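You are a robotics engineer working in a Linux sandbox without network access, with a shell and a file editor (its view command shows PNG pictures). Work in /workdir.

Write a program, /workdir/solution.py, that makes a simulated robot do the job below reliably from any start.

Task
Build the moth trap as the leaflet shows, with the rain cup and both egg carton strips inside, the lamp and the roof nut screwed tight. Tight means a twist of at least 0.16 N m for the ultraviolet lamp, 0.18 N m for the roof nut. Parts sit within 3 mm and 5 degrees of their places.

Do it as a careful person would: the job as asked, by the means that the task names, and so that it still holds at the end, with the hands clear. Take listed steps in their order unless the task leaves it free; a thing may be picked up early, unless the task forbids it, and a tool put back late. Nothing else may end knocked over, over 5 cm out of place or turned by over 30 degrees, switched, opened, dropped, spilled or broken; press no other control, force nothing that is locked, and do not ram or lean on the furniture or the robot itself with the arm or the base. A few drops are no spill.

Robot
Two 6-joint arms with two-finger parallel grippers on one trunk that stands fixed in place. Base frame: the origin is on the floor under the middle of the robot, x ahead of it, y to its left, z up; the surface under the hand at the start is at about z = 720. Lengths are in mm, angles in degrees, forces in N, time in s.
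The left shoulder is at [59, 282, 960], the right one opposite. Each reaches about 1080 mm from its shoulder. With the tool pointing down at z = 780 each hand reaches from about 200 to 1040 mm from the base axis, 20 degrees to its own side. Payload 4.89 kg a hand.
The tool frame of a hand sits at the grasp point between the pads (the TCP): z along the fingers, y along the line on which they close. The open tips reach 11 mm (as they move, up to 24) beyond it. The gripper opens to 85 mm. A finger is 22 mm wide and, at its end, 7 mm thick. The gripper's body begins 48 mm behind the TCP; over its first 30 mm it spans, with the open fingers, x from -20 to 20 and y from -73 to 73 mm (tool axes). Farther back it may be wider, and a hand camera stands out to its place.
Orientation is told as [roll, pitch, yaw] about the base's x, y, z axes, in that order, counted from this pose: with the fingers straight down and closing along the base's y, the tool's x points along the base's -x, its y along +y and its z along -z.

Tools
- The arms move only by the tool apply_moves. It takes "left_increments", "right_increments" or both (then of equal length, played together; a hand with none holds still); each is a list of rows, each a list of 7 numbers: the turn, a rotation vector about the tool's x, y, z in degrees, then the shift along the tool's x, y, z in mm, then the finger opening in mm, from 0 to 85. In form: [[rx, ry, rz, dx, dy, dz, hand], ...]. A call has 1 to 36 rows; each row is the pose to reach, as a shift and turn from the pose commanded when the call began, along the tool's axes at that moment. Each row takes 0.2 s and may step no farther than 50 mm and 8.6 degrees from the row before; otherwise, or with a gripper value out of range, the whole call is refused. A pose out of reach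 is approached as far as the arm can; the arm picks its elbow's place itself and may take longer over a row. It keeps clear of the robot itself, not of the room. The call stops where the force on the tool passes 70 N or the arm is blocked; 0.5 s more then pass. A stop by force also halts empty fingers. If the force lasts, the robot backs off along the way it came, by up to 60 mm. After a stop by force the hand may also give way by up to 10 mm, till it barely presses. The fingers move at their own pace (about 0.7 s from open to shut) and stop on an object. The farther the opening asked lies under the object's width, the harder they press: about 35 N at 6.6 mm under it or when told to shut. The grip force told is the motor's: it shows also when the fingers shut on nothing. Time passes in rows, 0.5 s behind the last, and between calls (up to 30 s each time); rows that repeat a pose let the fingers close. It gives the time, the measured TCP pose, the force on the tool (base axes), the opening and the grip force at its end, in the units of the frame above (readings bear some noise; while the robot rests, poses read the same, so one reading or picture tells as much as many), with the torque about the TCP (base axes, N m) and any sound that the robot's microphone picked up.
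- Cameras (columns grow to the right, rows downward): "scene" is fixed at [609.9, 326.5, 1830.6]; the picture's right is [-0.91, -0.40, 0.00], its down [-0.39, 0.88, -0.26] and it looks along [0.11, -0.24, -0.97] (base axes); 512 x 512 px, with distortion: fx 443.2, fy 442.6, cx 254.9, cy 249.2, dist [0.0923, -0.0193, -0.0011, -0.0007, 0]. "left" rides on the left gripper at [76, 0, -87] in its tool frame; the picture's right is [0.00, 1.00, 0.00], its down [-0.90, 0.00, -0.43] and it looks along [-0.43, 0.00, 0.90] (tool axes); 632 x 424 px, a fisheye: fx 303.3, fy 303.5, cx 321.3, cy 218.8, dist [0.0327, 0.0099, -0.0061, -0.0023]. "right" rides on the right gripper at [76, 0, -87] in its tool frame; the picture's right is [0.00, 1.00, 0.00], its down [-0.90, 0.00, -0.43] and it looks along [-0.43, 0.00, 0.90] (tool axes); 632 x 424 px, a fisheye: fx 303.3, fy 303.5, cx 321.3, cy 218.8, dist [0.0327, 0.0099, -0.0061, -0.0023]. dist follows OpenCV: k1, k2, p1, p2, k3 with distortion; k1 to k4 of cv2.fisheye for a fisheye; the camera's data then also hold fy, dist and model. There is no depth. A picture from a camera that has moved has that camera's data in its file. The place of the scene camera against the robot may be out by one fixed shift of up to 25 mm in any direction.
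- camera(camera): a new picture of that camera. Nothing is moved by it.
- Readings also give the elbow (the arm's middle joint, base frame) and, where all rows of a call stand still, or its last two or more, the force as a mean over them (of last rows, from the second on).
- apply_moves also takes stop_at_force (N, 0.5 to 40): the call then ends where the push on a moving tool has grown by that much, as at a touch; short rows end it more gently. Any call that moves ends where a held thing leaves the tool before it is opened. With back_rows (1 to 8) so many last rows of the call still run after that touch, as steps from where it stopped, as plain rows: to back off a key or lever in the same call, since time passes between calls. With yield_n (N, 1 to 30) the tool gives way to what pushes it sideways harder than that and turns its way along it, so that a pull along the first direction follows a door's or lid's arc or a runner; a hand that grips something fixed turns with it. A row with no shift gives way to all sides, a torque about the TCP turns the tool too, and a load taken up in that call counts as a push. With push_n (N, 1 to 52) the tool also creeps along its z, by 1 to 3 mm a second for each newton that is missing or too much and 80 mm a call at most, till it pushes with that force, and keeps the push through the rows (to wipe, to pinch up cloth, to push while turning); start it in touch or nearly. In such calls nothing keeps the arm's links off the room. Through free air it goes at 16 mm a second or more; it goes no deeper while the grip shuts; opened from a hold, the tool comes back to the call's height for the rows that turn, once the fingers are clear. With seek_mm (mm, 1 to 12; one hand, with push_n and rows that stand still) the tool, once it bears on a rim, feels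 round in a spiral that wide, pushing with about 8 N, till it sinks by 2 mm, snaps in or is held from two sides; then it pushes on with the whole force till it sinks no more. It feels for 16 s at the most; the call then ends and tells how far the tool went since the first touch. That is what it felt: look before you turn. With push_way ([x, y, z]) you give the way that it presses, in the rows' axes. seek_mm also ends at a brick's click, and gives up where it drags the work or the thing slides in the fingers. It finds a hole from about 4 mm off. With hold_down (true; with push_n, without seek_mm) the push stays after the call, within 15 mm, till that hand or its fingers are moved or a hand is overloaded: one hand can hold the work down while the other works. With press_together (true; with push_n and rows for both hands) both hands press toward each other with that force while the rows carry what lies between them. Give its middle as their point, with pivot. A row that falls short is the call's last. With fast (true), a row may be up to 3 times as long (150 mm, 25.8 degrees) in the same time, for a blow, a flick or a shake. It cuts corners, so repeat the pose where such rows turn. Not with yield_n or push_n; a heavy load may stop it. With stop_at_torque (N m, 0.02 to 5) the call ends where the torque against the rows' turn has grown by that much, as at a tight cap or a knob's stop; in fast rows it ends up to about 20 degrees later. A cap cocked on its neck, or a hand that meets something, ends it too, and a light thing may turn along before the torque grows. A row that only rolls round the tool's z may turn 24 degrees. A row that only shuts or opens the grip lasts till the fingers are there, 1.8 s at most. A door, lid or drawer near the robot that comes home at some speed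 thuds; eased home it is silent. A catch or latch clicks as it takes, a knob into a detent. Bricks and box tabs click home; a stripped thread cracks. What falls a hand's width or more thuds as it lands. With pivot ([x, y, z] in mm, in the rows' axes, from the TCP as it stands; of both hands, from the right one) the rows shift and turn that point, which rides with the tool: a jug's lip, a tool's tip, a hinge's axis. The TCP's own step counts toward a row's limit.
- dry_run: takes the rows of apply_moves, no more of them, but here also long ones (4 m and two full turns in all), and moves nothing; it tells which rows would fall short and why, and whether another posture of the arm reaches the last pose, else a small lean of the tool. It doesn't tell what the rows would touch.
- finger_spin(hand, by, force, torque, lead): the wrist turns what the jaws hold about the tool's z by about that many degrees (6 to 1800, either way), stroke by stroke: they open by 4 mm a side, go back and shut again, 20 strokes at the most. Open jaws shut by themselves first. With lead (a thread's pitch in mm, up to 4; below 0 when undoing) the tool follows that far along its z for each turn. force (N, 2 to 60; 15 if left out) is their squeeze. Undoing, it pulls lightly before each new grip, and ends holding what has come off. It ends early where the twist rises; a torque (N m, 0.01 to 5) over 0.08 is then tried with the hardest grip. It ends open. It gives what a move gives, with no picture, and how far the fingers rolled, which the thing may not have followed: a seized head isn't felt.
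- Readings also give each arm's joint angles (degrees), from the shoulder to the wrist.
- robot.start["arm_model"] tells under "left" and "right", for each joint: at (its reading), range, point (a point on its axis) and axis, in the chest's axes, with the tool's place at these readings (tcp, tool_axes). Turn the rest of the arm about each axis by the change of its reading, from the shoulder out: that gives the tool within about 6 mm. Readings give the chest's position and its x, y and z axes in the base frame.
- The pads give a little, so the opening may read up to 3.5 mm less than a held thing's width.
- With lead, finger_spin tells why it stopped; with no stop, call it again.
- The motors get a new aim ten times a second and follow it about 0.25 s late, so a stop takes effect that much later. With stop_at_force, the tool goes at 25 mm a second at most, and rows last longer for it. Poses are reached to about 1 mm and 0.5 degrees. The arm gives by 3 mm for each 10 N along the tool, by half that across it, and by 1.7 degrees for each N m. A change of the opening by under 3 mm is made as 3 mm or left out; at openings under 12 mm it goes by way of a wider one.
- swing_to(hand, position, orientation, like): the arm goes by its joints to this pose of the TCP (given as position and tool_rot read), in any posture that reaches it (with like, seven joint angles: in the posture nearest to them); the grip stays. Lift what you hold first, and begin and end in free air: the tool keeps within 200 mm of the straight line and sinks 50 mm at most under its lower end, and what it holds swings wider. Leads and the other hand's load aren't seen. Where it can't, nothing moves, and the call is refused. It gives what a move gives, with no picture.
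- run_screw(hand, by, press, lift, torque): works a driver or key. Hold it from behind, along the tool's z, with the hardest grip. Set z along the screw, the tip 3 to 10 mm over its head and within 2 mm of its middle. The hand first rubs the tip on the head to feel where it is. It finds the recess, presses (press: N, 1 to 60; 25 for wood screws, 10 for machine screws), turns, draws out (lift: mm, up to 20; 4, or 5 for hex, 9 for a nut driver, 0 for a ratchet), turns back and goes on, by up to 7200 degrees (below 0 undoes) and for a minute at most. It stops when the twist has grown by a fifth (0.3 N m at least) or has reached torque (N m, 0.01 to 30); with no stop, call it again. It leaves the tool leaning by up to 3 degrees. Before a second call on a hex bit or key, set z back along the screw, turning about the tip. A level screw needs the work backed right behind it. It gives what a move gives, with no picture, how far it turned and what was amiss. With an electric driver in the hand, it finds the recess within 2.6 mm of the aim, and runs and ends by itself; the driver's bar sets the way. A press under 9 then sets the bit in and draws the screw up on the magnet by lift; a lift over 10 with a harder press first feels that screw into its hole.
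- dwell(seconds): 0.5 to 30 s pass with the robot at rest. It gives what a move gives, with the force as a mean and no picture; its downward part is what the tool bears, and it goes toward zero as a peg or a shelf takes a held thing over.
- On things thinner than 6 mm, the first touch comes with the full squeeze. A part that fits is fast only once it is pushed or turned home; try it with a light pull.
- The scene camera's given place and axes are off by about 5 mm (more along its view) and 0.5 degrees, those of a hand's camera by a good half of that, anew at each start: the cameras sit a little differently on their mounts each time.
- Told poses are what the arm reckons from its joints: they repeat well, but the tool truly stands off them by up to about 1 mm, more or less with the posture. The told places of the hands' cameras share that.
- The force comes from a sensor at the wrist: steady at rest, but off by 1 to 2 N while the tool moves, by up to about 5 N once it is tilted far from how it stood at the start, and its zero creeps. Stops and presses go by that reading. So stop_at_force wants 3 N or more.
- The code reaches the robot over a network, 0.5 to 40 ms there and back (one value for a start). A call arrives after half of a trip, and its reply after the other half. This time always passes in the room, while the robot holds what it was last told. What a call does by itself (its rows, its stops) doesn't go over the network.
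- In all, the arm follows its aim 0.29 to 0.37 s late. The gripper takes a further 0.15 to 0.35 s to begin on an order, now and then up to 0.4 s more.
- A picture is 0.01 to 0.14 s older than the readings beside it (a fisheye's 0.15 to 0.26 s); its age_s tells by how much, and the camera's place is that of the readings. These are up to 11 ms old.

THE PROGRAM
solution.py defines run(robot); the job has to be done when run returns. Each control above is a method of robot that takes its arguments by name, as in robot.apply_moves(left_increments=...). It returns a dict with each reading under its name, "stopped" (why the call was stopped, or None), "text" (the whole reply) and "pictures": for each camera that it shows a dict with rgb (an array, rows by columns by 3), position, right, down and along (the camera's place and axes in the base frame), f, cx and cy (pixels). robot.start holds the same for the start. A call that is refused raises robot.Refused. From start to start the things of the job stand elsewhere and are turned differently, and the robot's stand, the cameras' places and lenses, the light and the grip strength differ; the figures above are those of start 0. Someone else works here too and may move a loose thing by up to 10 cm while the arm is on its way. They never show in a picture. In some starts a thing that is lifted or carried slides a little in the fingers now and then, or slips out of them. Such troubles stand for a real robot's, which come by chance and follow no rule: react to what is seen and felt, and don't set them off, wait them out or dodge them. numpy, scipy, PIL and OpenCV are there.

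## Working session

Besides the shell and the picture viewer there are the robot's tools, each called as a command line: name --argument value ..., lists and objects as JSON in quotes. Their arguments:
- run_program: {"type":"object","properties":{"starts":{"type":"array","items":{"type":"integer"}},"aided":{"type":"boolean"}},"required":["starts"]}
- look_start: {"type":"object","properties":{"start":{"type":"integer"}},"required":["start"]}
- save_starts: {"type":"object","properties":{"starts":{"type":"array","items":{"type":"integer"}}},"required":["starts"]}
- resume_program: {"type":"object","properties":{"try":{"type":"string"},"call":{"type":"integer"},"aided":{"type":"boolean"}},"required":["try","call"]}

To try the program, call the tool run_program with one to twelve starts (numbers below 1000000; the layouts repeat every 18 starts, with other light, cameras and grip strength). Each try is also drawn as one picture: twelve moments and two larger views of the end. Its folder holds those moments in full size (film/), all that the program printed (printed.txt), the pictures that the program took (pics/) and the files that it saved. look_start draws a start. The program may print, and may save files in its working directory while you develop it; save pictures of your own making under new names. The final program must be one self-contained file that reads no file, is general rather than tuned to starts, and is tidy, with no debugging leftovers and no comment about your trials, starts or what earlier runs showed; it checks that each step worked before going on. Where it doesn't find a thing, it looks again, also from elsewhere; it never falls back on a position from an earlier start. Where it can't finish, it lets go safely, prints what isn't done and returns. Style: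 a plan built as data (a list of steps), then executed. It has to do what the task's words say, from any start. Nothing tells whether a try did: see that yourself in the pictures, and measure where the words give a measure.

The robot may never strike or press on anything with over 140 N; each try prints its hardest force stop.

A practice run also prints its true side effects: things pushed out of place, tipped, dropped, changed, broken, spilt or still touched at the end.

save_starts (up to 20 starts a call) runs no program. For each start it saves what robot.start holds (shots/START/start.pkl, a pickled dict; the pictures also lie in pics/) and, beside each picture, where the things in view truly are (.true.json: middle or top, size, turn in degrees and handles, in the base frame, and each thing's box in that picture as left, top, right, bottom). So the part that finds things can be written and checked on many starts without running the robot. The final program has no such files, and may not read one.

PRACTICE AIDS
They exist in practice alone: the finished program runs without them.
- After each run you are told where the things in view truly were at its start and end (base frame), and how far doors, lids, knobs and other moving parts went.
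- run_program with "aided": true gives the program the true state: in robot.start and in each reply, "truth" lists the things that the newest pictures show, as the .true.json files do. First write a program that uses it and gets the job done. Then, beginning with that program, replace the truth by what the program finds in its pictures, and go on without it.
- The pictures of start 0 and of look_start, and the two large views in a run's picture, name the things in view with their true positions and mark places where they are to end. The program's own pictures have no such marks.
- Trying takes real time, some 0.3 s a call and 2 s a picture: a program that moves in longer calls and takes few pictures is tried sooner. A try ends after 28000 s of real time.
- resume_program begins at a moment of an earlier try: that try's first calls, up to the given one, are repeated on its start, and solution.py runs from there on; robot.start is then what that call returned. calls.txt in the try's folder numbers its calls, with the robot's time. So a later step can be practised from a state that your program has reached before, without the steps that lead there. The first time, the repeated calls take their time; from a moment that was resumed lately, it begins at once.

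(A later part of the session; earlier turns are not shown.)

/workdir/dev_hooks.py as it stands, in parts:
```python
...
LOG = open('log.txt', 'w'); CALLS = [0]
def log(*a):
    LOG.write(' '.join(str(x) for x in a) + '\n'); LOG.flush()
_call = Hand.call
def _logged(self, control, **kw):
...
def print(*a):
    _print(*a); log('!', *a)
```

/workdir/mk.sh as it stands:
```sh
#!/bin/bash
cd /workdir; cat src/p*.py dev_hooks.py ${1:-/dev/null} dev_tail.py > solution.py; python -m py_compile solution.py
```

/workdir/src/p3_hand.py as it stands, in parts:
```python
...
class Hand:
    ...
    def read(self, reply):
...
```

```bash
cd /workdir && cat src/p4_bench.py src/p5_handling.py src/p6_job.py src/p7_plan.py
```

```text
# ---------------------------------------------------------------- the bench and what stands on it

KIT = ((TUB, 1), (LID, 1), (ROOF, 1), (CUP, 1), (NUT, 1), (LAMP, 1), (ROW, 1), (STRIP, 2))
# Places to look from, for the left hand (mirrored for the right): x, y, z, yaw, lean.
SURVEY = ((680, 340, 1020, 0, 2), (790, 330, 1000, 85, -8), (790, 330, 1000, -85, 0), (700, 70, 1000, 0, 0))
LOOKOUTS = ((870, 150, 980, -20, 8), (900, 420, 980, 0, 8), (640, 480, 1000, 10, -12), (620, 200, 1000, -15, -12),
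            (760, 0, 1000, -60, -5), (820, 520, 1000, 70, -5))


def standing(pose, z):
    """The pose, set upright with its foot at z."""
    return upright(pose[0, 3], pose[1, 3], z, yaw_of(pose))


class Bench:
    """The two hands, and what is known about the parts on the table."""

    def __init__(self, robot):
        self.hands = [Hand(robot, 'left'), Hand(robot, 'right')]
        self.parts = []
        self.table = TABLE_GUESS
        self.table_room = None      # map: how far each spot of the table is from its edge or from foreign things

    def loose(self, shape):
        return [part for part in self.parts if part.shape is shape and not part.fitted]

    def fitted(self, shape):
        return [part for part in self.parts if part.shape is shape and part.fitted]

    def besides(self, *parts):
        """The other parts, without those in the hands."""
        return [part for part in self.parts if part not in parts and all(part is not hand.load for hand in self.hands)]

    def travel(self, hand, target):
        """Takes the hand to the target, high enough to clear what stands near its way."""
        for other in self.hands:
            home = tool_pose(480, 500 * other.sign, 1020, 0)
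            if other is not hand and other.sign * (other.pose[1, 3] - target[1, 3]) < 480 and apart(other.pose, home) > 20:
                self.cruise(other, home)
        self.cruise(hand, target)

    def cruise(self, hand, target):
        way = np.linspace(hand.pose[:3, 3], target[:3, 3], 40)
        zones = [(140, -40), (80, tip_reach(hand.gap))]
        if hand.load:
            zones.append((np.linalg.norm(hand.load.shape.half) + 30, hand.pose[2, 3] - hand.load.pose[2, 3]))
        level = max(way[0, 2], way[-1, 2])
        for part in self.besides():
            distance = level_distance(part.shape.half, carried(inverse(part.pose), way)).min()
            level = max([level] + [part.top + hang + 18 for radius, hang in zones if distance < radius])
        if level > way[0, 2] + 4:
            hand.rise(level - way[0, 2], 45)
        if level > way[-1, 2] + 4:
            hand.go(hand.drawn_in(shift(z=level - way[-1, 2]) @ target))
        hand.go(target)

    def look_from(self, hand, place):
        x, y, z, yaw, lean = place
        self.travel(hand, hand.drawn_in(tool_pose(x, y * hand.sign, z, yaw * hand.sign, lean)))
        return hand.look()

    def spot(self, views, shape, count=1, area=FIELD):
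        """Adds up to count parts of this kind that the views show standing on the table."""
        z = self.table + shape.stands
        fits = detect(views, shape, z, area, count, self.parts)
        for found in fits:
            pose = standing(found.pose, z)
            if shape is ROW:
                self.parts += [Part(VANE, pose @ shift(y=y)) for y in ROW_SPACING] + [Part(RACK, pose)]
            else:
                self.parts.append(Part(shape, pose))
        return len(fits)

    def survey(self):
        """Looks over the table, finds the parts and works out how the cameras sit."""
        views = {hand: [self.look_from(hand, place) for place in SURVEY] for hand in self.hands}
        for own in views.values():
            learn_table_colour(own)
            find_pads(own)
        every = [view for own in views.values() for view in own]
        for shape, count in KIT:
            self.spot(every, shape, count)
        marks = [part for part in self.parts if part.shape in (TUB, LID, ROOF, CUP, NUT, LAMP)]
        self.table = np.mean([calibrate(own, marks, self.table) for own in views.values()])
        for part in self.parts:
            part.pose = standing(part.pose, self.table + part.shape.stands)
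        self.map_table(every)

    def map_table(self, views):
        wood = np.max([view.from_above(self.table, FIELD, 'wood')[1] for view in views], axis=0) > 0.5
        cells = np.dstack([*(np.indices(wood.shape) + 0.5) * CELL, np.zeros(wood.shape)]) + [FIELD[0], FIELD[2], 0]
        for part in self.parts:
            wood |= level_distance(part.shape.half, carried(inverse(part.pose), cells)) < 30
        wood = cv2.morphologyEx(wood.astype(np.uint8), cv2.MORPH_CLOSE, np.ones((3, 3), np.uint8))
        self.table_room = cv2.distanceTransform(wood, cv2.DIST_L2, 5) * CELL

    def on_table(self, points):
        """The least distance of the points from the table's edge."""
        cells = ((points[:, :2] - [FIELD[0], FIELD[2]]) / CELL).astype(int).clip(0, np.array(self.table_room.shape) - 1)
        return self.table_room[cells[:, 0], cells[:, 1]].min()

    def find(self, shape):
        """A loose part of this kind; if none is known, it is looked for from one place after another."""
        views = []
        for place, hand in [(place, hand) for place in LOOKOUTS + SURVEY for hand in self.hands]:
            if self.loose(shape):
                break
            views.append(self.look_from(hand, place))
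            self.spot(views, shape)
        if not self.loose(shape):
            raise Trouble(f'the {shape.name} was not found')
        return self.loose(shape)[0]

    def search(self, hand, part):
        """Looks for a part that is not where it was, round the place where it was last seen."""
        self.parts.remove(part)
        x, y = part.pose[:2, 3]
        views, hand.opening = [], 85
        for swing in (0, 70, -70):
            tool = tool_pose(x, y, self.table + 230, math.degrees(math.atan2(y - hand.shoulder[1], x)) + swing)
            views.append(self.look_down_on(hand, part, tool))
            if self.spot(views, part.shape, 1, (x - 240, x + 240, y - 240, y + 240)):
                return
        raise Trouble(f'the {part.shape.name} was not found again')

    def shift_part(self, part, pose):
        """Notes a new pose for a part; what is fitted to it goes along."""
        change = pose @ inverse(part.pose)
        for moved in [p for p in self.parts if p.fitted] if part.fitted else [part]:
            moved.pose = change @ moved.pose

    def look(self, hand):
        """Takes a picture, and measures in it whether the hand's load has slid."""
        view = hand.look()
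        if hand.load:
            seen = view.tool @ hand.grasp_seen
            fits = [fit([view], hand.load.shape, shift(z=-drop) @ seen, SLID, 3.5, self.besides()) for drop in range(0, 16, 2)]
            found = max(fits, key=lambda f: f.score)
            drop = seen[2, 3] - found.pose[2, 3]
            if drop > 1.5 and found.good and (found.score > 1.1 * fits[0].score or seen[2, 3] - fits[0].pose[2, 3] > 1.5):
                slide = inverse(view.tool) @ shift(z=-drop) @ view.tool
                hand.grasp, hand.grasp_seen = slide @ hand.grasp, slide @ hand.grasp_seen
            hand.load.pose = hand.pose @ hand.grasp
            view.held = Part(hand.load.shape, hand.load.pose)
        return view

    def look_down_on(self, hand, part, tool, aside=0.0):
        """Looks at a part with the hand turned and as high as at this pose, but with the camera
        over the part's middle, or so far beside it, as nearly as the arm can."""
        way = (part.pose - tool @ hand.lens.mount)[:3, 3] * [1, 1, 0]
        sideways = tool[:3, 1] * math.copysign(aside, tool[:3, 1] @ (hand.shoulder - tool[:3, 3]))
        self.travel(hand, hand.drawn_in(shift(*(way + sideways)) @ tool))
        return self.look(hand)

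    def refine(self, views, part):
        """Measures a part closely from two sides; tells whether it stands where it was last seen."""
        others = self.besides(part)
        near = fit(views[-1:], part.shape, part.pose, STANDING, 5, others)
        if near.expected > 40 and near.support < 0.45:
            return False
        found = fit(views, part.shape, part.pose, UPRIGHT, 3.5, others)
        if found.good:
            self.shift_part(part, standing(found.pose, found.pose[2, 3]))
        return found.good

    def follow(self, view, part):
        """Measures a part that someone may have moved; tells how far it is from where it was last seen."""
        before, others = part.pose, self.besides(part)
        fits = [fit([view], part.shape, before, STANDING, 8, others)]
        if fits[0].support < 0.75:
            x, y, z = before[:3, 3]
            fits += detect([view], part.shape, z, (x - 240, x + 240, y - 240, y + 240), 1, others)
        found = max(fits, key=lambda f: f.support)
        if not found.good:
            raise Trouble(f'the {part.shape.name} is not where it was')
        yaw = yaw_of(before) + wrap(yaw_of(found.pose) - yaw_of(before), part.shape.period or 360)
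        self.shift_part(part, upright(*found.pose[:2, 3], before[2, 3], yaw))
        return apart(before, part.pose)


# ---------------------------------------------------------------- picking up and putting down

HIGH_LOOK, LOW_LOOK = 110, 32       # how far over the grip the hand stops to look


def grips(shape, leans, yaws=None):
    """Tool poses, in the part's frame, at which the fingers can shut on it."""
    grip = shape.grip
    return [turn(z=yaw) @ tool_pose(0, offset, grip.tips + 11 * abs(math.sin(math.radians(lean))), 0, lean)
            @ shift(z=-tip_reach(grip.width))
            for lean in leans for yaw in yaws or grip.yaws for offset in grip.offsets]


def likenesses(shape, pose):
    """The poses in which the part would look the same."""
    return [pose @ turn(z=yaw) for yaw in np.arange(0, 360, shape.period or 30)]


def effort(bench, hand, part, tool, headroom):
    """How awkward it is to bring the open hand down to this pose; infinite where it cannot be done."""
    if not hand.reaches(shift(z=headroom) @ tool, 3):
        return math.inf
    room = room_around(carried(tool, gripper_points(part.shape.grip.opening)), bench.besides(part))
    if room < 4:
        return math.inf
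    return 0.04 * abs(hand.posture(tool)[1]) + 0.5 * tilt_of(tool) + 2 * max(0, 16 - room)


def best_seat(bench, hand, part, grasp, seats):
    """The least effort with which the part, so held, can be set in one of the seats, and that seat."""
    efforts = [effort(bench, hand, part, seat @ inverse(grasp), 90) for seat in seats]
    return min(efforts), seats[int(np.argmin(efforts))]


def choose_grip(bench, part, options, seats=None, hands=None):
    """The hand and the grip that suit best both for taking the part and for one of the seats."""
    ways = sorted(((effort(bench, hand, part, part.pose @ grip, HIGH_LOOK), index, hand, grip)
                   for hand in hands or bench.hands for index, grip in enumerate(options)), key=lambda way: way[:2])
    least, best = math.inf, None
    for taking, _, hand, grip in ways:
        if taking < least:
            total = taking + (best_seat(bench, hand, part, inverse(grip), seats)[0] if seats else 0)
            if total < least:
                least, best = total, (hand, grip)
    return best


def approach(bench, hand, part, grip):
    """Brings the open hand down round the part, measuring it on the way; tells whether it kept its place."""
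    hand.opening = 85
    high = bench.look_down_on(hand, part, shift(z=HIGH_LOOK) @ part.pose @ grip, 70 * (part.shape is VANE))
    if bench.follow(high, part) > 15:
        return False
    hand.opening = max(part.shape.grip.opening, 50)
    bench.travel(hand, shift(z=LOW_LOOK + 16 * (part.shape is TUB)) @ part.pose @ grip)
    if not bench.refine([high, bench.look(hand)], part):
        return False
    hand.opening = part.shape.grip.opening
    hand.go(shift(z=LOW_LOOK) @ part.pose @ grip)
    hand.go(part.pose @ grip, 3, stop_at_force=6)
    return True


def shut_on(bench, hand, part, grip):
    """Shuts the fingers on the part, which they centre and square, and notes how it sits."""
    hold = part.shape.grip
    hand.set_opening(max(0, hold.width - hold.squeeze))
    if abs(hand.gap - hold.width) > min(3.7, 0.6 * hold.width):
        raise Trouble(f'the fingers did not shut on the {part.shape.name}')
    view = hand.look()
    squared = standing(view.tool @ inverse(grip), part.pose[2, 3])
    along = upright(0, 0, 0, yaw_of(view.tool))[:3, 0]
    part.pose = shift(*along * (along @ (part.pose - squared)[:3, 3])) @ squared
    seen = fit([view], part.shape, part.pose, SLID, 3.5, bench.besides(part)).pose
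    hand.load, hand.grasp, hand.grasp_seen = part, inverse(view.tool) @ part.pose, inverse(view.tool) @ seen


def let_go(hand):
    part, hand.load = hand.load, None
    hand.set_opening(part.shape.grip.opening)
    hand.go(shift(z=LOW_LOOK + 10) @ hand.pose, 12)


def take(bench, part, options, seats=None, hands=None):
    """Shuts a hand on the part and gives that hand; None if no grip suits."""
    for _ in range(4):
        choice = choose_grip(bench, part, options, seats, hands)
        if not choice:
            return None
        hand, grip = choice
        if approach(bench, hand, part, grip):
            shut_on(bench, hand, part, grip)
            return hand
    raise Trouble(f'the {part.shape.name} does not keep still')


def lift(hand, height):
    hand.go(shift(z=height) @ hand.pose, 5, stop_at_force=40)


def hold_at(hand, pose, step=20.0):
    """Brings the load to this pose."""
    hand.go(pose @ inverse(hand.grasp), step)


def free_spot(bench, part, keep_clear):
    """The nearest clear spot of the table on which the part is within easy reach."""
    obstacles = bench.besides(part) + keep_clear
    spots = [upright(x, y, bench.table, yaw_of(part.pose)) for x, y in lattice((580, 920), (-520, 600), spacing=15)]
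    side = np.sign(part.pose[1, 3] - 100)
    shoulder = next(hand.shoulder for hand in bench.hands if hand.sign == side)
    for spot in sorted(spots, key=lambda s: apart(s, part.pose)):
        patch = footprint(part.shape, spot)
        if math.hypot(*(spot[:2, 3] - shoulder[:2])) < 865 and bench.on_table(patch) > 20 and all(
                level_distance(o.shape.half, carried(inverse(o.pose), patch)).min() > 22 + 0.3 * o.shape.height
                for o in obstacles):
            return spot
    raise Trouble(f'there is no room for the {part.shape.name}')


def set_aside(bench, part, keep_clear=()):
    """Moves a loose part to a clear spot within easy reach."""
    options = grips(part.shape, (0, -8, 8, -16, 16, -24, 24))
    hand = take(bench, part, options, likenesses(part.shape, free_spot(bench, part, list(keep_clear))))
    if not hand:
        raise Trouble(f'the {part.shape.name} cannot be gripped')
    spot = free_spot(bench, part, list(keep_clear))
    spot = best_seat(bench, hand, part, hand.grasp, likenesses(part.shape, spot))[1]
    lift(hand, 20)
    bench.travel(hand, shift(z=20) @ spot @ inverse(hand.grasp))
    bench.look(hand)
    hand.move(shift(z=-2) @ spot @ inverse(hand.grasp), 1.5, stop_at_force=4)
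    part.pose = standing(part.pose, bench.table)
    let_go(hand)
    bench.follow(hand.look(), part)


# ---------------------------------------------------------------- the steps of the job

WORK_REACH = {'left': 835, 'right': 868}    # how far from each shoulder the trap may stand


def workable(bench, pose):
    return all(math.hypot(*(pose[:2, 3] - hand.shoulder[:2])) <= WORK_REACH[hand.side] for hand in bench.hands)


def swept(tub, goal):
    """The tub at stations along its way to the goal."""
    way, swing = (goal - tub.pose)[:3, 3], wrap(yaw_of(goal) - yaw_of(tub.pose))
    return [Part(TUB, shift(*(share * way)) @ tub.pose @ turn(z=share * swing)) for share in (0.25, 0.5, 0.75, 1)]


def building_spot(bench, tub):
    """Where both hands can work on the trap, with the least to be cleared away; and what that is."""
    others = bench.besides(tub)
    patches = [footprint(part.shape, part.pose) for part in others]
    points, firsts = np.vstack(patches), np.cumsum([0] + [len(patch) for patch in patches[:-1]])
    penalty = np.array([{RACK: 1e6, VANE: 1e6, LAMP: 1e6, LID: 300, ROOF: 140}.get(part.shape, 100) for part in others])
    least, best = 1e6, None
    for x, y, swing in lattice((700, 820), (-100, 140), (-45, 45), spacing=15):
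        goal = upright(x, y, bench.table, yaw_of(tub.pose) + swing)
        if not workable(bench, goal) or bench.on_table(footprint(TUB, goal)) < 15:
            continue
        distances = [level_distance(TUB.half, carried(inverse(station.pose), points)) for station in swept(tub, goal)]
        room = np.minimum.reduceat(np.min(distances, axis=0), firsts)
        final_room = np.minimum.reduceat(distances[-1], firsts)
        blocked = (room < 6) | (final_room < 14)
        cost = penalty @ blocked + 0.15 * apart(goal, tub.pose) + 0.25 * abs(swing) - min(40, final_room[~blocked].min())
        if cost < least:
            least, best = cost, (goal, [part for part, block in zip(others, blocked) if block])
    if not best:
        raise Trouble('there is no room for the tub within reach')
    return best


def draw_tub_near(bench):
    tub = bench.find(TUB)
    if not workable(bench, shift(-4) @ tub.pose):
        goal, in_the_way = building_spot(bench, tub)
        for part in in_the_way:
            set_aside(bench, part, swept(tub, goal))
        hand = take(bench, tub, grips(TUB, (0,)), [goal])
        if not hand:
            raise Trouble('the tub cannot be gripped')
        goal, in_the_way = building_spot(bench, tub)
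        hand.go(goal @ inverse(hand.grasp), 5, stop_at_force=20)
        tub.pose = standing(tub.pose, bench.table)
        let_go(hand)
    hand = bench.hands[1]
    hand.opening = 85
    views = []
    for yaw in (-20, 60):
        bench.travel(hand, tool_pose(*tub.pose[:2, 3], bench.table + 150, yaw))
        views.append(hand.look())
        bench.follow(views[-1], tub)
    ways = [fit(views, FENCES, tub.pose @ turn(z=yaw), STANDING * [0.01, 0.01, 1, 1, 1, 0.01], 2.5) for yaw in (0, 90)]
    tub.pose = tub.pose @ turn(z=90 * (ways[1].support > ways[0].support))
    tub.fitted = True


@dataclass
class Seat:
    """A place in the trap."""
    shape: Shape                # the kind of part that goes there
    base: Shape                 # the part that takes it
    pose: np.ndarray            # in that part's frame
    entry: float                # how far over this pose the two first meet
    view_from: float            # how far over it the base is seen well
    aside: float = 0            # and how far beside it, where the part would hide the base
    press: float = 10           # the force that takes it home


def fetch(bench, seat):
    """Picks up a part for the seat; gives the hand."""
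    base, part = bench.fitted(seat.base)[0], bench.find(seat.shape)
    options = grips(seat.shape, (0, -8, 8, -16, 16) if seat.shape in (CUP, LID, ROOF) else (0,))
    hand = take(bench, part, options, likenesses(seat.shape, base.pose @ seat.pose))
    if not hand:
        set_aside(bench, part)
        hand = take(bench, part, options, likenesses(seat.shape, base.pose @ seat.pose))
    lift(hand, 30)
    return hand


def line_up(bench, hand, seat):
    """Holds the load over the seat; gives the pose that it is to end in."""
    base = bench.fitted(seat.base)[0]
    place = inverse(base.pose) @ best_seat(bench, hand, hand.load, hand.grasp, likenesses(seat.shape, base.pose @ seat.pose))[1]
    high = bench.look_down_on(hand, base, shift(z=seat.view_from) @ base.pose @ place @ inverse(hand.grasp), seat.aside)
    bench.follow(high, base)
    hold_at(hand, shift(z=seat.view_from) @ base.pose @ place)
    hold_at(hand, shift(z=seat.entry + 12) @ base.pose @ place)
    if not bench.refine([high, bench.look(hand)], base):
        raise Trouble(f'the {base.shape.name} is not where it was')
    return base.pose @ place


def ring(radius, count):
    return [(radius * math.cos(a), radius * math.sin(a)) for a in np.arange(count) * 2 * np.pi / count]


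def lower(hand, home, force):
    """Lowers the load until it meets this force; gives how far it then is over its home."""
    hand.move(shift(z=-2 - 0.3 * force) @ home @ inverse(hand.grasp), 1.0, stop_at_force=force)
    return hand.load.pose[2, 3] - home[2, 3]


# ---------------------------------------------------------------- the plan

ATTEMPTS = 4


def recover(bench):
    """After trouble: takes the hands up and looks for what they lost."""
    for hand in bench.hands:
        if not hand.load and hand.opening < 20:
            hand.set_opening(hand.gap + 6)
        if hand.pose[2, 3] < bench.table + 260:
            hand.rise(30, 10)
        if hand.dropped:
            part, hand.dropped = hand.dropped, None
            bench.search(hand, part)


def run(robot):
    bench = Bench(robot)
    for words, action, *arguments in make_plan():
        for attempt in range(ATTEMPTS):
            try:
                if attempt:
                    recover(bench)
                action(bench, *arguments)
                break
            except Trouble as trouble:
                print(f'{words}: {trouble}')
        else:
            return
```

```bash
cd /workdir && python - <<'E'
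s=open('dev_hooks.py').read()
s=s.replace("    print(*a, file=LOG); LOG.flush()","    LOG.write(' '.join(str(x) for x in a) + '\\n'); LOG.flush()")
open('dev_hooks.py','w').write(s)
E
./mk.sh x1.py; cat lg.sh sm.sh
```

```text
#!/bin/bash
# lg.sh dir from to
awk -v a=$2 -v b=$3 '/^#/{n=substr($1,2)+0} n>=a && n<=b' /workdir/runs/$1/log.txt | sed -E 's/ +/ /g; s/\[ /[/g; s/ \]/]/g; s/apply_ \{.(left|right)_increments.: ./\1 /; s/-0\.0([],])/0\1/g; s/0\.0([],])/0\1/g; s/, /,/g; s/ \+-\[.*//' | cut -c1-${4:-230}
#!/bin/bash
# sm.sh dir from to : fits, loads and marks only
/workdir/lg.sh $1 $2 $3 ${4:-150} | awk '/ look /{n=$3; next} /^ fit|^ load|^ left|=====|Trouble|^!|stopped|left the tool/{print n, $0}' | sed -E 's/ ?d\[/ d[/; s/egg carton //; s/ultraviolet //; s/funnel //' | cut -c1-${4:-150}
```

run_program --starts '[8]' --aided true

```text
start 8: the program ran to its end; ended at 158 s after 91 calls; force stops 0; side effects: none; picture: runs/019_start8/film.png
truly, at the start (base frame, mm): moth trap tub middle [759.0, 114.0, 757.0], turned -11.0 degrees; egg carton strip middle [661.0, -71.0, 740.0], turned -2.0 degrees; egg carton strip middle [706.0, -293.0, 740.0], turned 104.0 degrees; rain cup middle [680.0, -133.0, 737.0], turned 72.0 degrees; funnel lid middle [859.0, 449.0, 748.0], turned 179.0 degrees; vane middle [658.0, 446.0, 774.0], turned -99.0 degrees; vane middle [651.0, 405.0, 774.0], turned -99.0 degrees; vane middle [644.0, 363.0, 774.0], turned -99.0 degrees; vane middle [637.0, 322.0, 774.0], turned -99.0 degrees; rain roof middle [960.0, -156.0, 730.0], turned -3.0 degrees; ultraviolet lamp middle [629.0, 271.0, 793.0], turned -99.0 degrees; roof nut middle [892.0, -301.0, 728.0], turned -93.0 degrees; vane rack middle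 [643.0, 357.0, 732.0], turned -99.0 degrees
truly, at the end (base frame, mm): moth trap tub middle [746.0, 109.0, 757.0], turned -10.0 degrees; egg carton strip middle [661.0, -71.0, 740.0], turned -2.0 degrees; egg carton strip middle [706.0, -293.0, 740.0], turned 104.0 degrees; rain cup middle [680.0, -133.0, 737.0], turned 72.0 degrees; funnel lid middle [740.0, 110.0, 810.0], turned 170.0 degrees; vane middle [658.0, 446.0, 774.0], turned -99.0 degrees; vane middle [651.0, 405.0, 774.0], turned -99.0 degrees; vane middle [644.0, 363.0, 774.0], turned -99.0 degrees; vane middle [637.0, 322.0, 774.0], turned -99.0 degrees; rain roof middle [960.0, -156.0, 730.0], turned -3.0 degrees; ultraviolet lamp middle [629.0, 271.0, 793.0], turned -99.0 degrees; roof nut middle [892.0, -301.0, 728.0], turned -93.0 degrees; leaflet middle [1130.0, 215.0, 853.0], turned -92.0 degrees; vane rack middle [643.0, 357.0, 732.0], turned -99.0 degrees
lid: the left arm fell short of its aim
lid: the funnel lid is not where it was
lid: the funnel lid is not where it was
lid: the funnel lid is not where it was
```

```bash
cd /workdir && ./lg.sh 019_start8 44 900 330
```

```text
#44 t95 right 12r [0.1,-0.2,-80.1,0.4,1.2,0.8,85.0]'} -> p[745.2 110.9 869.1] rot[0.1 0.1 60.3] F[-0.6 0.1 -0.1] T[-0.01 -0.09 0.] gap85.1 gf0.1 
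#45 look 045r
 fit follow1 tub s0.99/165 at [745.4 109.4 719.5] yaw 79.7 d[-0.9 -0.3 -0.1 0. -0. 0.]
 fit draw_t2 fences s0.19/44 at [745.4 109.3 719.6] yaw 79.7 d[-0. 0. 0. -0. -0. -0.1]
 fit draw_t2 fences s0.70/162 at [746. 109.2 719.6] yaw 169.7 d[-0.6 0.1 0. -0. 0. -0.]
===== tub state 45
#46 t97 right 5r [0,0,0,7.7,3.3,-150.9,85.0]'} -> p[738.1 105.2 1020.1] rot[-0.1 -0.1 60.2] F[0.2 0.3 -0.8] T[-0.04 0.01 0.] gap85.1 gf0.0 
#47 t101 right 16r [0,0.1,60.2,653.4,-76.8,-0.9,85.0]'} -> p[480.3 -500. 1019.1] rot[0.1 0.1 0.] F[0.3 1. -0.3] T[-0.12 0.03 0.02] gap85.1 gf0.0 
#48 t104 left 11r [-0.2,-0.2,1.6,-438.4,-53.4,-1.3,85.0]'} -> p[919.3 446.1 1020.9] rot[0.1 0.2 -1.8] F[0. -0.8 -0.2] T[0.1 0. 0.] gap85.1 gf0.1 
#49 t105 left 4r [0.1,-0.2,0,-16.4,0.8,122.1,85.0]'} -> p[935.4 446.9 898.5] rot[0.2 -0.3 -1.8] F[-0.2 -0.2 -0.5] T[0.03 -0.04 0.] gap85.1 gf0.1 
#50 look 050l
 fit follow1 lid s0.92/271 at [859.2 449.1 719.8] yaw -1.5 d[0.4 1. 0.2 0. -0. 0.3]
#51 t107 left 3r [0.2,0.3,-0.3,76.3,-0.2,-0.4,52.0]'} -> p[859.1 449.4 898.5] rot[-0.2 -0.1 -1.7] F[0. 0.2 -1.4] T[-0.02 -0.02 -0.01] gap52.4 gf0.0 
#52 t108 left 3r [-0.2,0.1,-0.2,0.1,0,77.7,52.0]'} -> p[859.4 449.4 820.6] rot[0.1 0.4 -1.3] F[-0.5 -0.4 -0.5] T[0.06 -0.07 0.] gap52.4 gf0.1 
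#53 look 053l
 fit refine1 lid s0.95/271 at [858.6 449.2 719.8] yaw -1.5 d[-0.6 0.1 0.2 0. -0. 0.]
 fit refine2 lid s0.93/534 at [858.7 449.2 720.1] yaw -1.5 d[-0.4 0.1 0.5 0. -0. -0.]
#54 t109 left 2r [0.1,-0.4,0.2,0.7,-0.2,-0.7,52.0]'} -> p[858.6 448.5 821.9] rot[-0.2 -0.1 -1.8] F[-0.5 0.6 0.] T[-0.07 -0.08 0.] gap52.4 gf0.1 
#55 t112 left 12r [-0.2,0.1,-0.3,-0.1,0.8,32.6,52.0]','stop_at_force': 6} -> p[859.1 449.7 789.3] rot[0. -0.2 -1.4] F[-0.4 0. -0.4] T[0. -0.07 0.01] gap52.4 gf0.1 
#56 t115 left 2r [0,0,0,0,0,0,24.0]'} -> p[859. 449.7 789.6] rot[0. -0.2 -1.4] F[-0.8 0.4 3.1] T[-0.03 -0.1 0.07] gap32.0 gf21.0 
#57 look 057l
 fit shut_o1 lid s0.96/216 at [858.7 449.7 720.2] yaw -1.4 d[-0. -0. 0.1 0. -0. -0.]
#58 t117 left 7r [0,0,0,-0.1,0,-30,24.0]','stop_at_force': 40} -> p[858.9 449.4 818.7] rot[0. -0.1 -1.4] F[0. -0.6 -3.5] T[0.09 0. -0.01] gap32.0 gf20.4 
#59 t118 left 3r [0,0,0,-0.1,0,-62.4,24.0]'} -> p[858.9 449.3 881.5] rot[0. -0.1 -1.4] F[-0.5 -0.6 -3.5] T[0.09 -0.08 -0.01] gap32.0 gf20.2 
#60 t120 left 5r [0,-0.1,8.9,-3.4,-146.1,0.4,24.0]'} -> p[859. 303.1 880.2] rot[0.2 -0.2 -10.4] F[-0.2 -0.7 -3.] T[0.09 -0.03 0.] gap32.0 gf20.4 
#61 look 061l
 fit follow1 tub s0.95/62 at [742.5 109.7 719.6] yaw 169.5 d[2.9 0.2 -0. -0. -0. -0.3]
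#62 t124 left 13r [0.2,0,0.1,79.5,-211.2,-1.9,24.0]'} -> p[742.2 109.6 881.4] rot[-0.1 -0.1 -10.4] F[0.1 0. -3.4] T[0.02 0.02 0.] gap32.0 gf20.4 
#63 t125 left 2r [-0.1,-0.1,0.1,-0.5,0.2,13.3,24.0]'} -> p[742.8 109.2 868.4] rot[-0.1 0. -10.4] F[0. 0.5 -3.] T[-0.06 -0.01 0.] gap32.0 gf20.7 
#64 look 064l
 fit refine1 tub s0.00/0 at [742.5 109.7 719.6] yaw 169.5 d[0. 0. 0. 0. 0. 0.]
 fit refine2 tub s0.95/62 at [742.6 109.7 719.6] yaw 169.5 d[-0. 0. -0.1 -0. -0. -0.]
#65 t126 left 2r [-0.1,-0.2,0.1,0.1,0.4,6.4,24.0]'} -> p[743.4 109.9 861.8] rot[0.3 -0.2 -10.4] F[0.1 -0.4 -2.1] T[0.03 0.02 0.] gap32.0 gf20.2 
#66 t127 left 2r [0.3,0,0.1,0.6,-0.4,1.8,24.0]'} -> p[742.2 110.5 859.9] rot[0. -0.6 -10.9] F[0.1 0.1 -2.4] T[0.03 0.05 0.] gap32.0 gf20.6 
! funnel lid [-0.17 0.75 23.86 -0.01 -0.42 -0.35]
#67 t128 left 2r [0,0.4,-0.4,-0.7,-0.8,0.9,24.0]'} -> p[743. 109.3 859.4] rot[-0.1 0. -10.4] F[0.9 1.1 -2.7] T[0.03 0.03 0.02] gap32.0 gf20.9 
#68 t129 left 2r [-0.1,-0.2,0.1,0.3,0.3,1.9,24.0]'} -> p[742.9 109.3 857.7] rot[-0.1 0.1 -10.5] F[0.2 -0.8 -2.] T[0.15 0.03 -0.02] gap32.0 gf20.5 
#69 t130 left 2r [-0.1,-0.3,0,0.2,0.3,1.7,24.0]'} -> p[742.9 109.3 855.7] rot[0. -0.5 -10.9] F[-0.1 0.3 -1.2] T[-0.07 -0.03 0.06] gap32.0 gf20.6 
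#70 t132 left 2r [0,0.3,-0.4,0.2,0.3,1.2,24.0]'} -> p[742.3 110.2 854.2] rot[0.1 -0.4 -10.4] F[0.1 0.4 -2.8] T[0.03 0.05 -0.02] gap32.0 gf20.5 
#71 t133 left 2r [0.1,0.2,0.1,-0.5,-0.5,1.2,24.0]'} -> p[743. 109.3 853.6] rot[0.2 0.1 -10.3] F[-0.3 -0.1 -2.3] T[-0.04 -0.02 0.01] gap32.0 gf20.4 
#72 t134 left 2r [0.2,-0.3,0.2,0.3,0.3,2.1,24.0]'} -> p[743.1 109.4 851.6] rot[0. -0.3 -10.8] F[-0.2 -0.4 -1.7] T[0.1 -0.03 0.] gap32.0 gf20.2 
#73 t135 left 2r [0,0.1,-0.3,0.4,0.1,1.6,24.0]'} -> p[742.4 110. 851.4] rot[0. -0.4 -10.8] F[0.8 -1.3 1.4] T[-0.02 -0.01 0.02] gap32.0 gf20.5 
#74 t136 left 2r [0,0.2,-0.3,-0.4,-0.3,2.9,24.0]'} -> p[742.7 109.9 851.4] rot[-0.1 0.1 -10.6] F[-0.7 -0.1 8.4] T[0.15 0.01 -0.15] gap32.0 gf20.3 
#75 t137 left 2r [-0.1,-0.3,-0.1,-0.1,-0.3,4.4,24.0]'} -> p[742.7 109.8 851.3] rot[-0.1 -0.5 -10.3] F[-3.2 0.9 16.4] T[0.1 0.12 0.] gap32.0 gf20.8 
#76 t138 left 2r [-0.1,0.3,0.2,0,-0.2,5.8,24.0]'} -> p[743.1 109.5 850.6] rot[0.3 -0.3 -10.2] F[-4. 4.1 26.6] T[0.05 0.13 -0.01] gap32.0 gf20.4 
#77 t139 left 2r [0.3,0.1,0.3,0.4,0,6.6,24.0]'} -> p[743.3 109.5 850.] rot[-0.2 -0.2 -10.8] F[-6.8 5.4 38.3] T[0.03 0.29 0.02] gap32.0 gf20.8 
! trace [(23.4:-3 21.7:-2 19.7:-1 18.2:-3 17.6:-2 15.6:-2 15.4:1 15.4:8 15.3:16 14.6:27 14.0:38)]
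#78 t142 left 2r [0,0,0,0,0,0,52.0]'} -> p[743.7 109.3 850.] rot[-0.2 -0.1 -10.8] F[0. -0.6 -0.4] T[0.09 0. 0.] gap52.4 gf0.1 
#79 t144 left 5r [0,0,0,-0.1,-0.1,-42.0,52.0]'} -> p[742.1 109. 871.7] rot[0. 0.3 -10.8] F[0. -0.5 -1.9] T[0.07 0. -0.02] gap52.4 gf0.1 
! lid: the left arm fell short of its aim
#80 t145 left 4r [0,0,0,0.2,0,-30,52.0]'} -> p[742.2 108.8 901.7] rot[0. 0.3 -10.8] F[-0.2 -0.7 -1.4] T[0.1 -0.03 -0.02] gap52.4 gf0.1 
#81 t146 left 3r [0,0,0,0.3,0,-58.0,85.0]'} -> p[742.4 109.5 959.9] rot[0. 0.3 -10.8] F[0.2 -0.4 -1.3] T[0.05 0.03 -0.01] gap85.1 gf0.0 
#82 t148 left 3r [0.2,-0.3,0,-77.4,0.5,-0.2,85.0]'} -> p[818.4 94.8 959.1] rot[-0.2 -0.1 -10.8] F[-0.3 -0.3 -0.8] T[0.05 -0.04 0.] gap85.1 gf0.1 
#83 look 083l
 fit follow1 lid s0.40/119 at [743.7 108.7 780.5] yaw -7.4 d[0.7 -0.5 -0. 0. 0. 3.4]
! lid: the funnel lid is not where it was
#84 t151 left 4r [0,0,0,-0.1,-0.1,-30,85.0]'} -> p[818.8 94.9 989.4] rot[-0.2 -0.2 -10.8] F[-0.1 -0.4 -0.7] T[0.05 -0.01 -0.01] gap85.1 gf0.0 
#85 t152 left 2r [0,0.2,0,0.4,0.5,0,85.0]'} -> p[818.5 96.3 989.3] rot[-0.2 -0.1 -10.8] F[-0.5 -0.3 -1.] T[0.05 -0.07 -0.02] gap85.1 gf0.1 
#86 t153 left 2r [0,0.1,0,-0.1,-0.7,29.6,85.0]'} -> p[818.3 94.7 960.] rot[-0.5 0.5 -10.8] F[-0.2 0.3 -0.8] T[-0.05 -0.04 0.] gap85.1 gf0.0 
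#87 look 087l
 fit follow1 lid s0.30/88 at [740.6 110.7 780.5] yaw -11.2 d[-2.7 0.9 0. 0. 0. -0.4]
! lid: the funnel lid is not where it was
#88 t156 left 4r [0,0,0,0.3,-0.3,-30,85.0]'} -> p[818.1 94.7 989.7] rot[-0.5 0.5 -10.8] F[-0.2 -0.3 -1.3] T[0.05 -0.02 -0.01] gap85.1 gf0.1 
#89 t157 left 2r [-0.3,-0.5,0,-0.3,0.9,0,85.0]'} -> p[818.6 95.4 989.9] rot[-0.2 -0.2 -10.8] F[0.3 -0.9 -1.6] T[0.12 0.04 0.] gap85.1 gf0.0 
#90 t158 left 2r [0,0.2,0,0.2,0.2,30.2,85.0]'} -> p[818.5 95.8 959.6] rot[-0.2 -0.2 -10.8] F[-0.6 -0.1 0.1] T[0.01 -0.08 0.] gap85.1 gf0.1 
#91 look 091l
 fit follow1 lid s0.47/137 at [743.1 108.5 780.5] yaw -7.1 d[0.1 -0.8 -0. 0. 0. 3.7]
! lid: the funnel lid is not where it was
```

View /workdir/runs/019_start8/film.png

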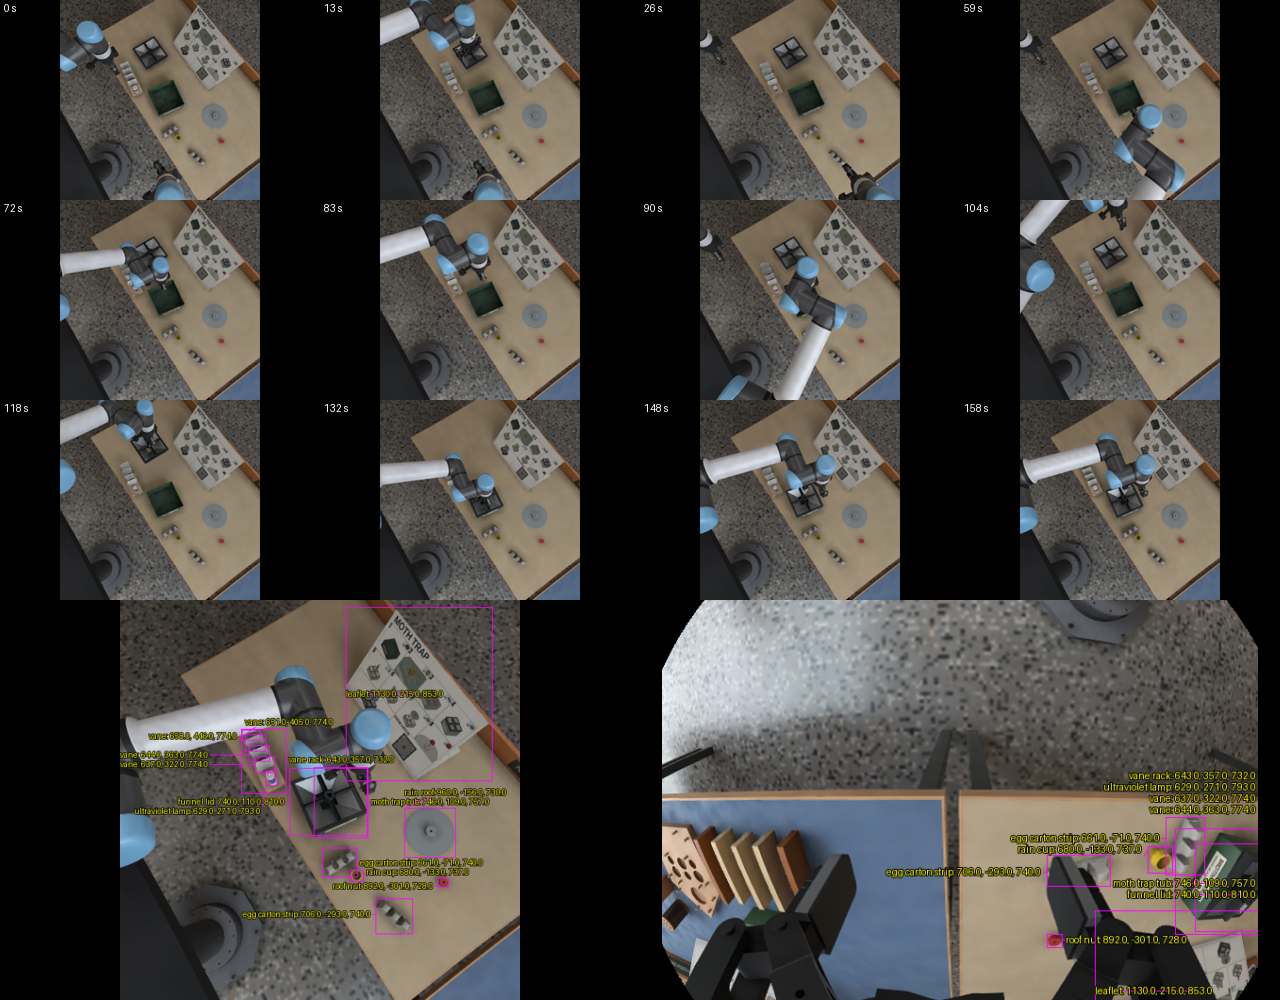

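```bash
cd /workdir && cat sf.py sh.py; python sf.py 019_start8 1 2 0 061l 064l 045r 083l
```

```text
# sf.py dir scale cols crop(x0,y0,x1,y1|0) names...  : pictures with the last fits drawn in
from vis import *
from dev import tile
import sys
d=sys.argv[1]; sc=float(sys.argv[2]); cols=int(sys.argv[3]); crop=eval(sys.argv[4])
F=pickle.load(open(f'runs/{d}/fits.pkl','rb')); S={s.name:s for s in list(globals().values()) if isinstance(s,Shape)}
ims=[]
for n in sys.argv[5:]:
    for f in sorted(glob.glob(f'runs/{d}/{int(n):03d}[lr].pkl')):
        v=load(f); last={k:p for m,k,p in F if m==v.name}
        ims.append(overlay(v,[(S[k],p) for k,p in last.items()],crop,sc))
tile(ims,cols,'v/m.png')
from vis import *
from dev import tile
import sys
d=sys.argv[1]; sc=float(sys.argv[2]); cols=int(sys.argv[3])
fs=[f for n in sys.argv[4:] for f in sorted(glob.glob(f'runs/{d}/{n}[lr].pkl'))]
tile([overlay(load(f),[],scale=sc) for f in fs],cols,'v/m.png')Traceback (most recent call last):
  File "/workdir/sf.py", line 9, in <module>
    for f in sorted(glob.glob(f'runs/{d}/{int(n):03d}[lr].pkl')):
                                          ~~~^^^
ValueError: invalid literal for int() with base 10: '061l'
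```

View /workdir/v/m.png

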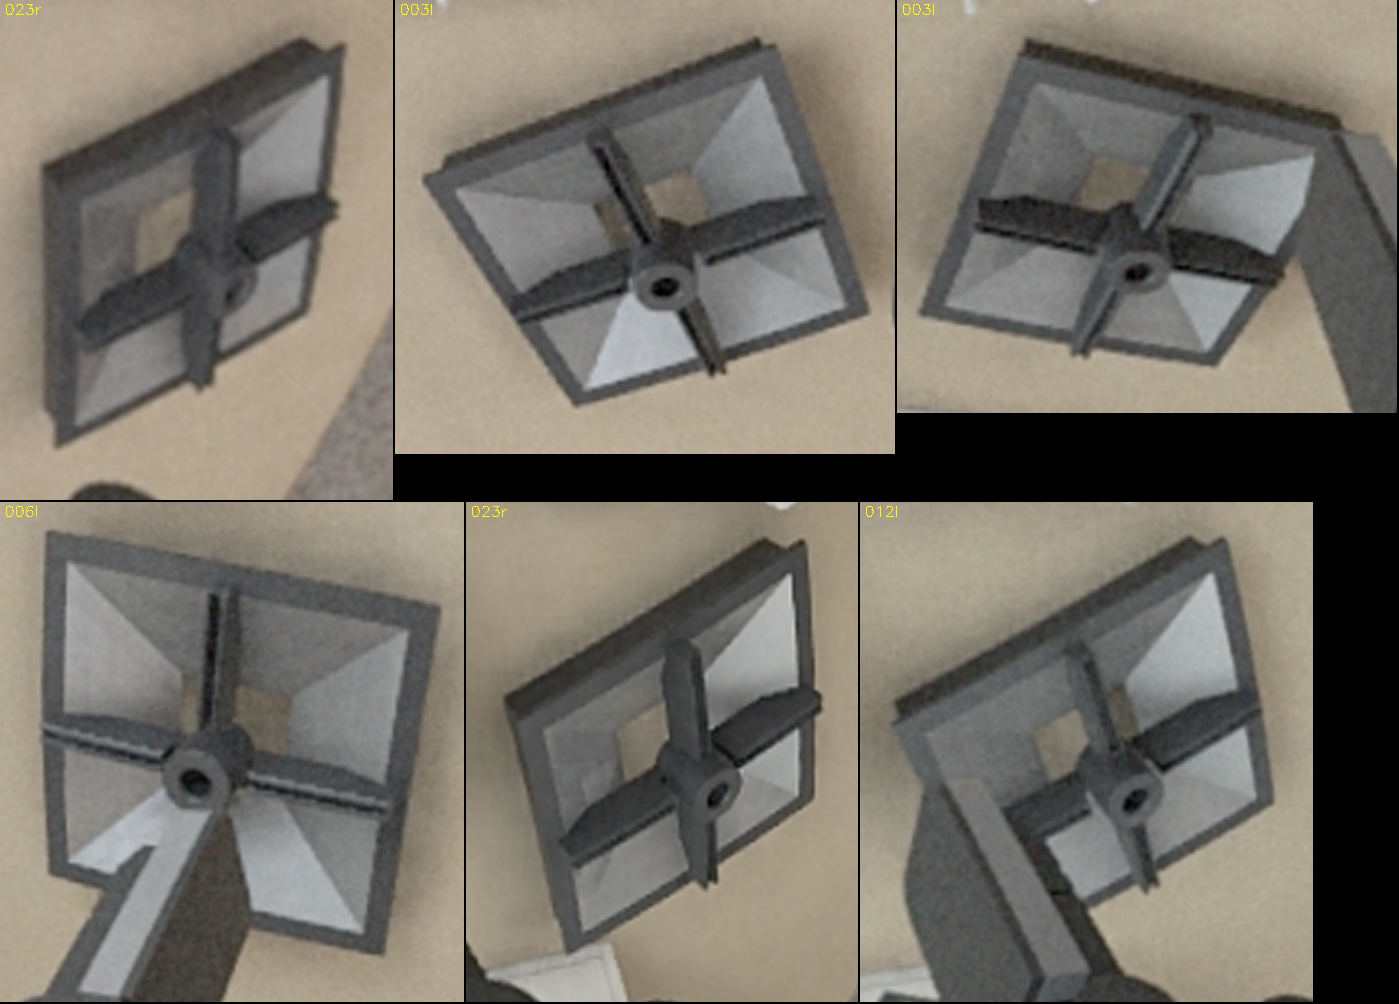

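```bash
cd /workdir && python sf.py 019_start8 1.1 2 0 61 64 45 83 && echo ok
```

```text
ok
```

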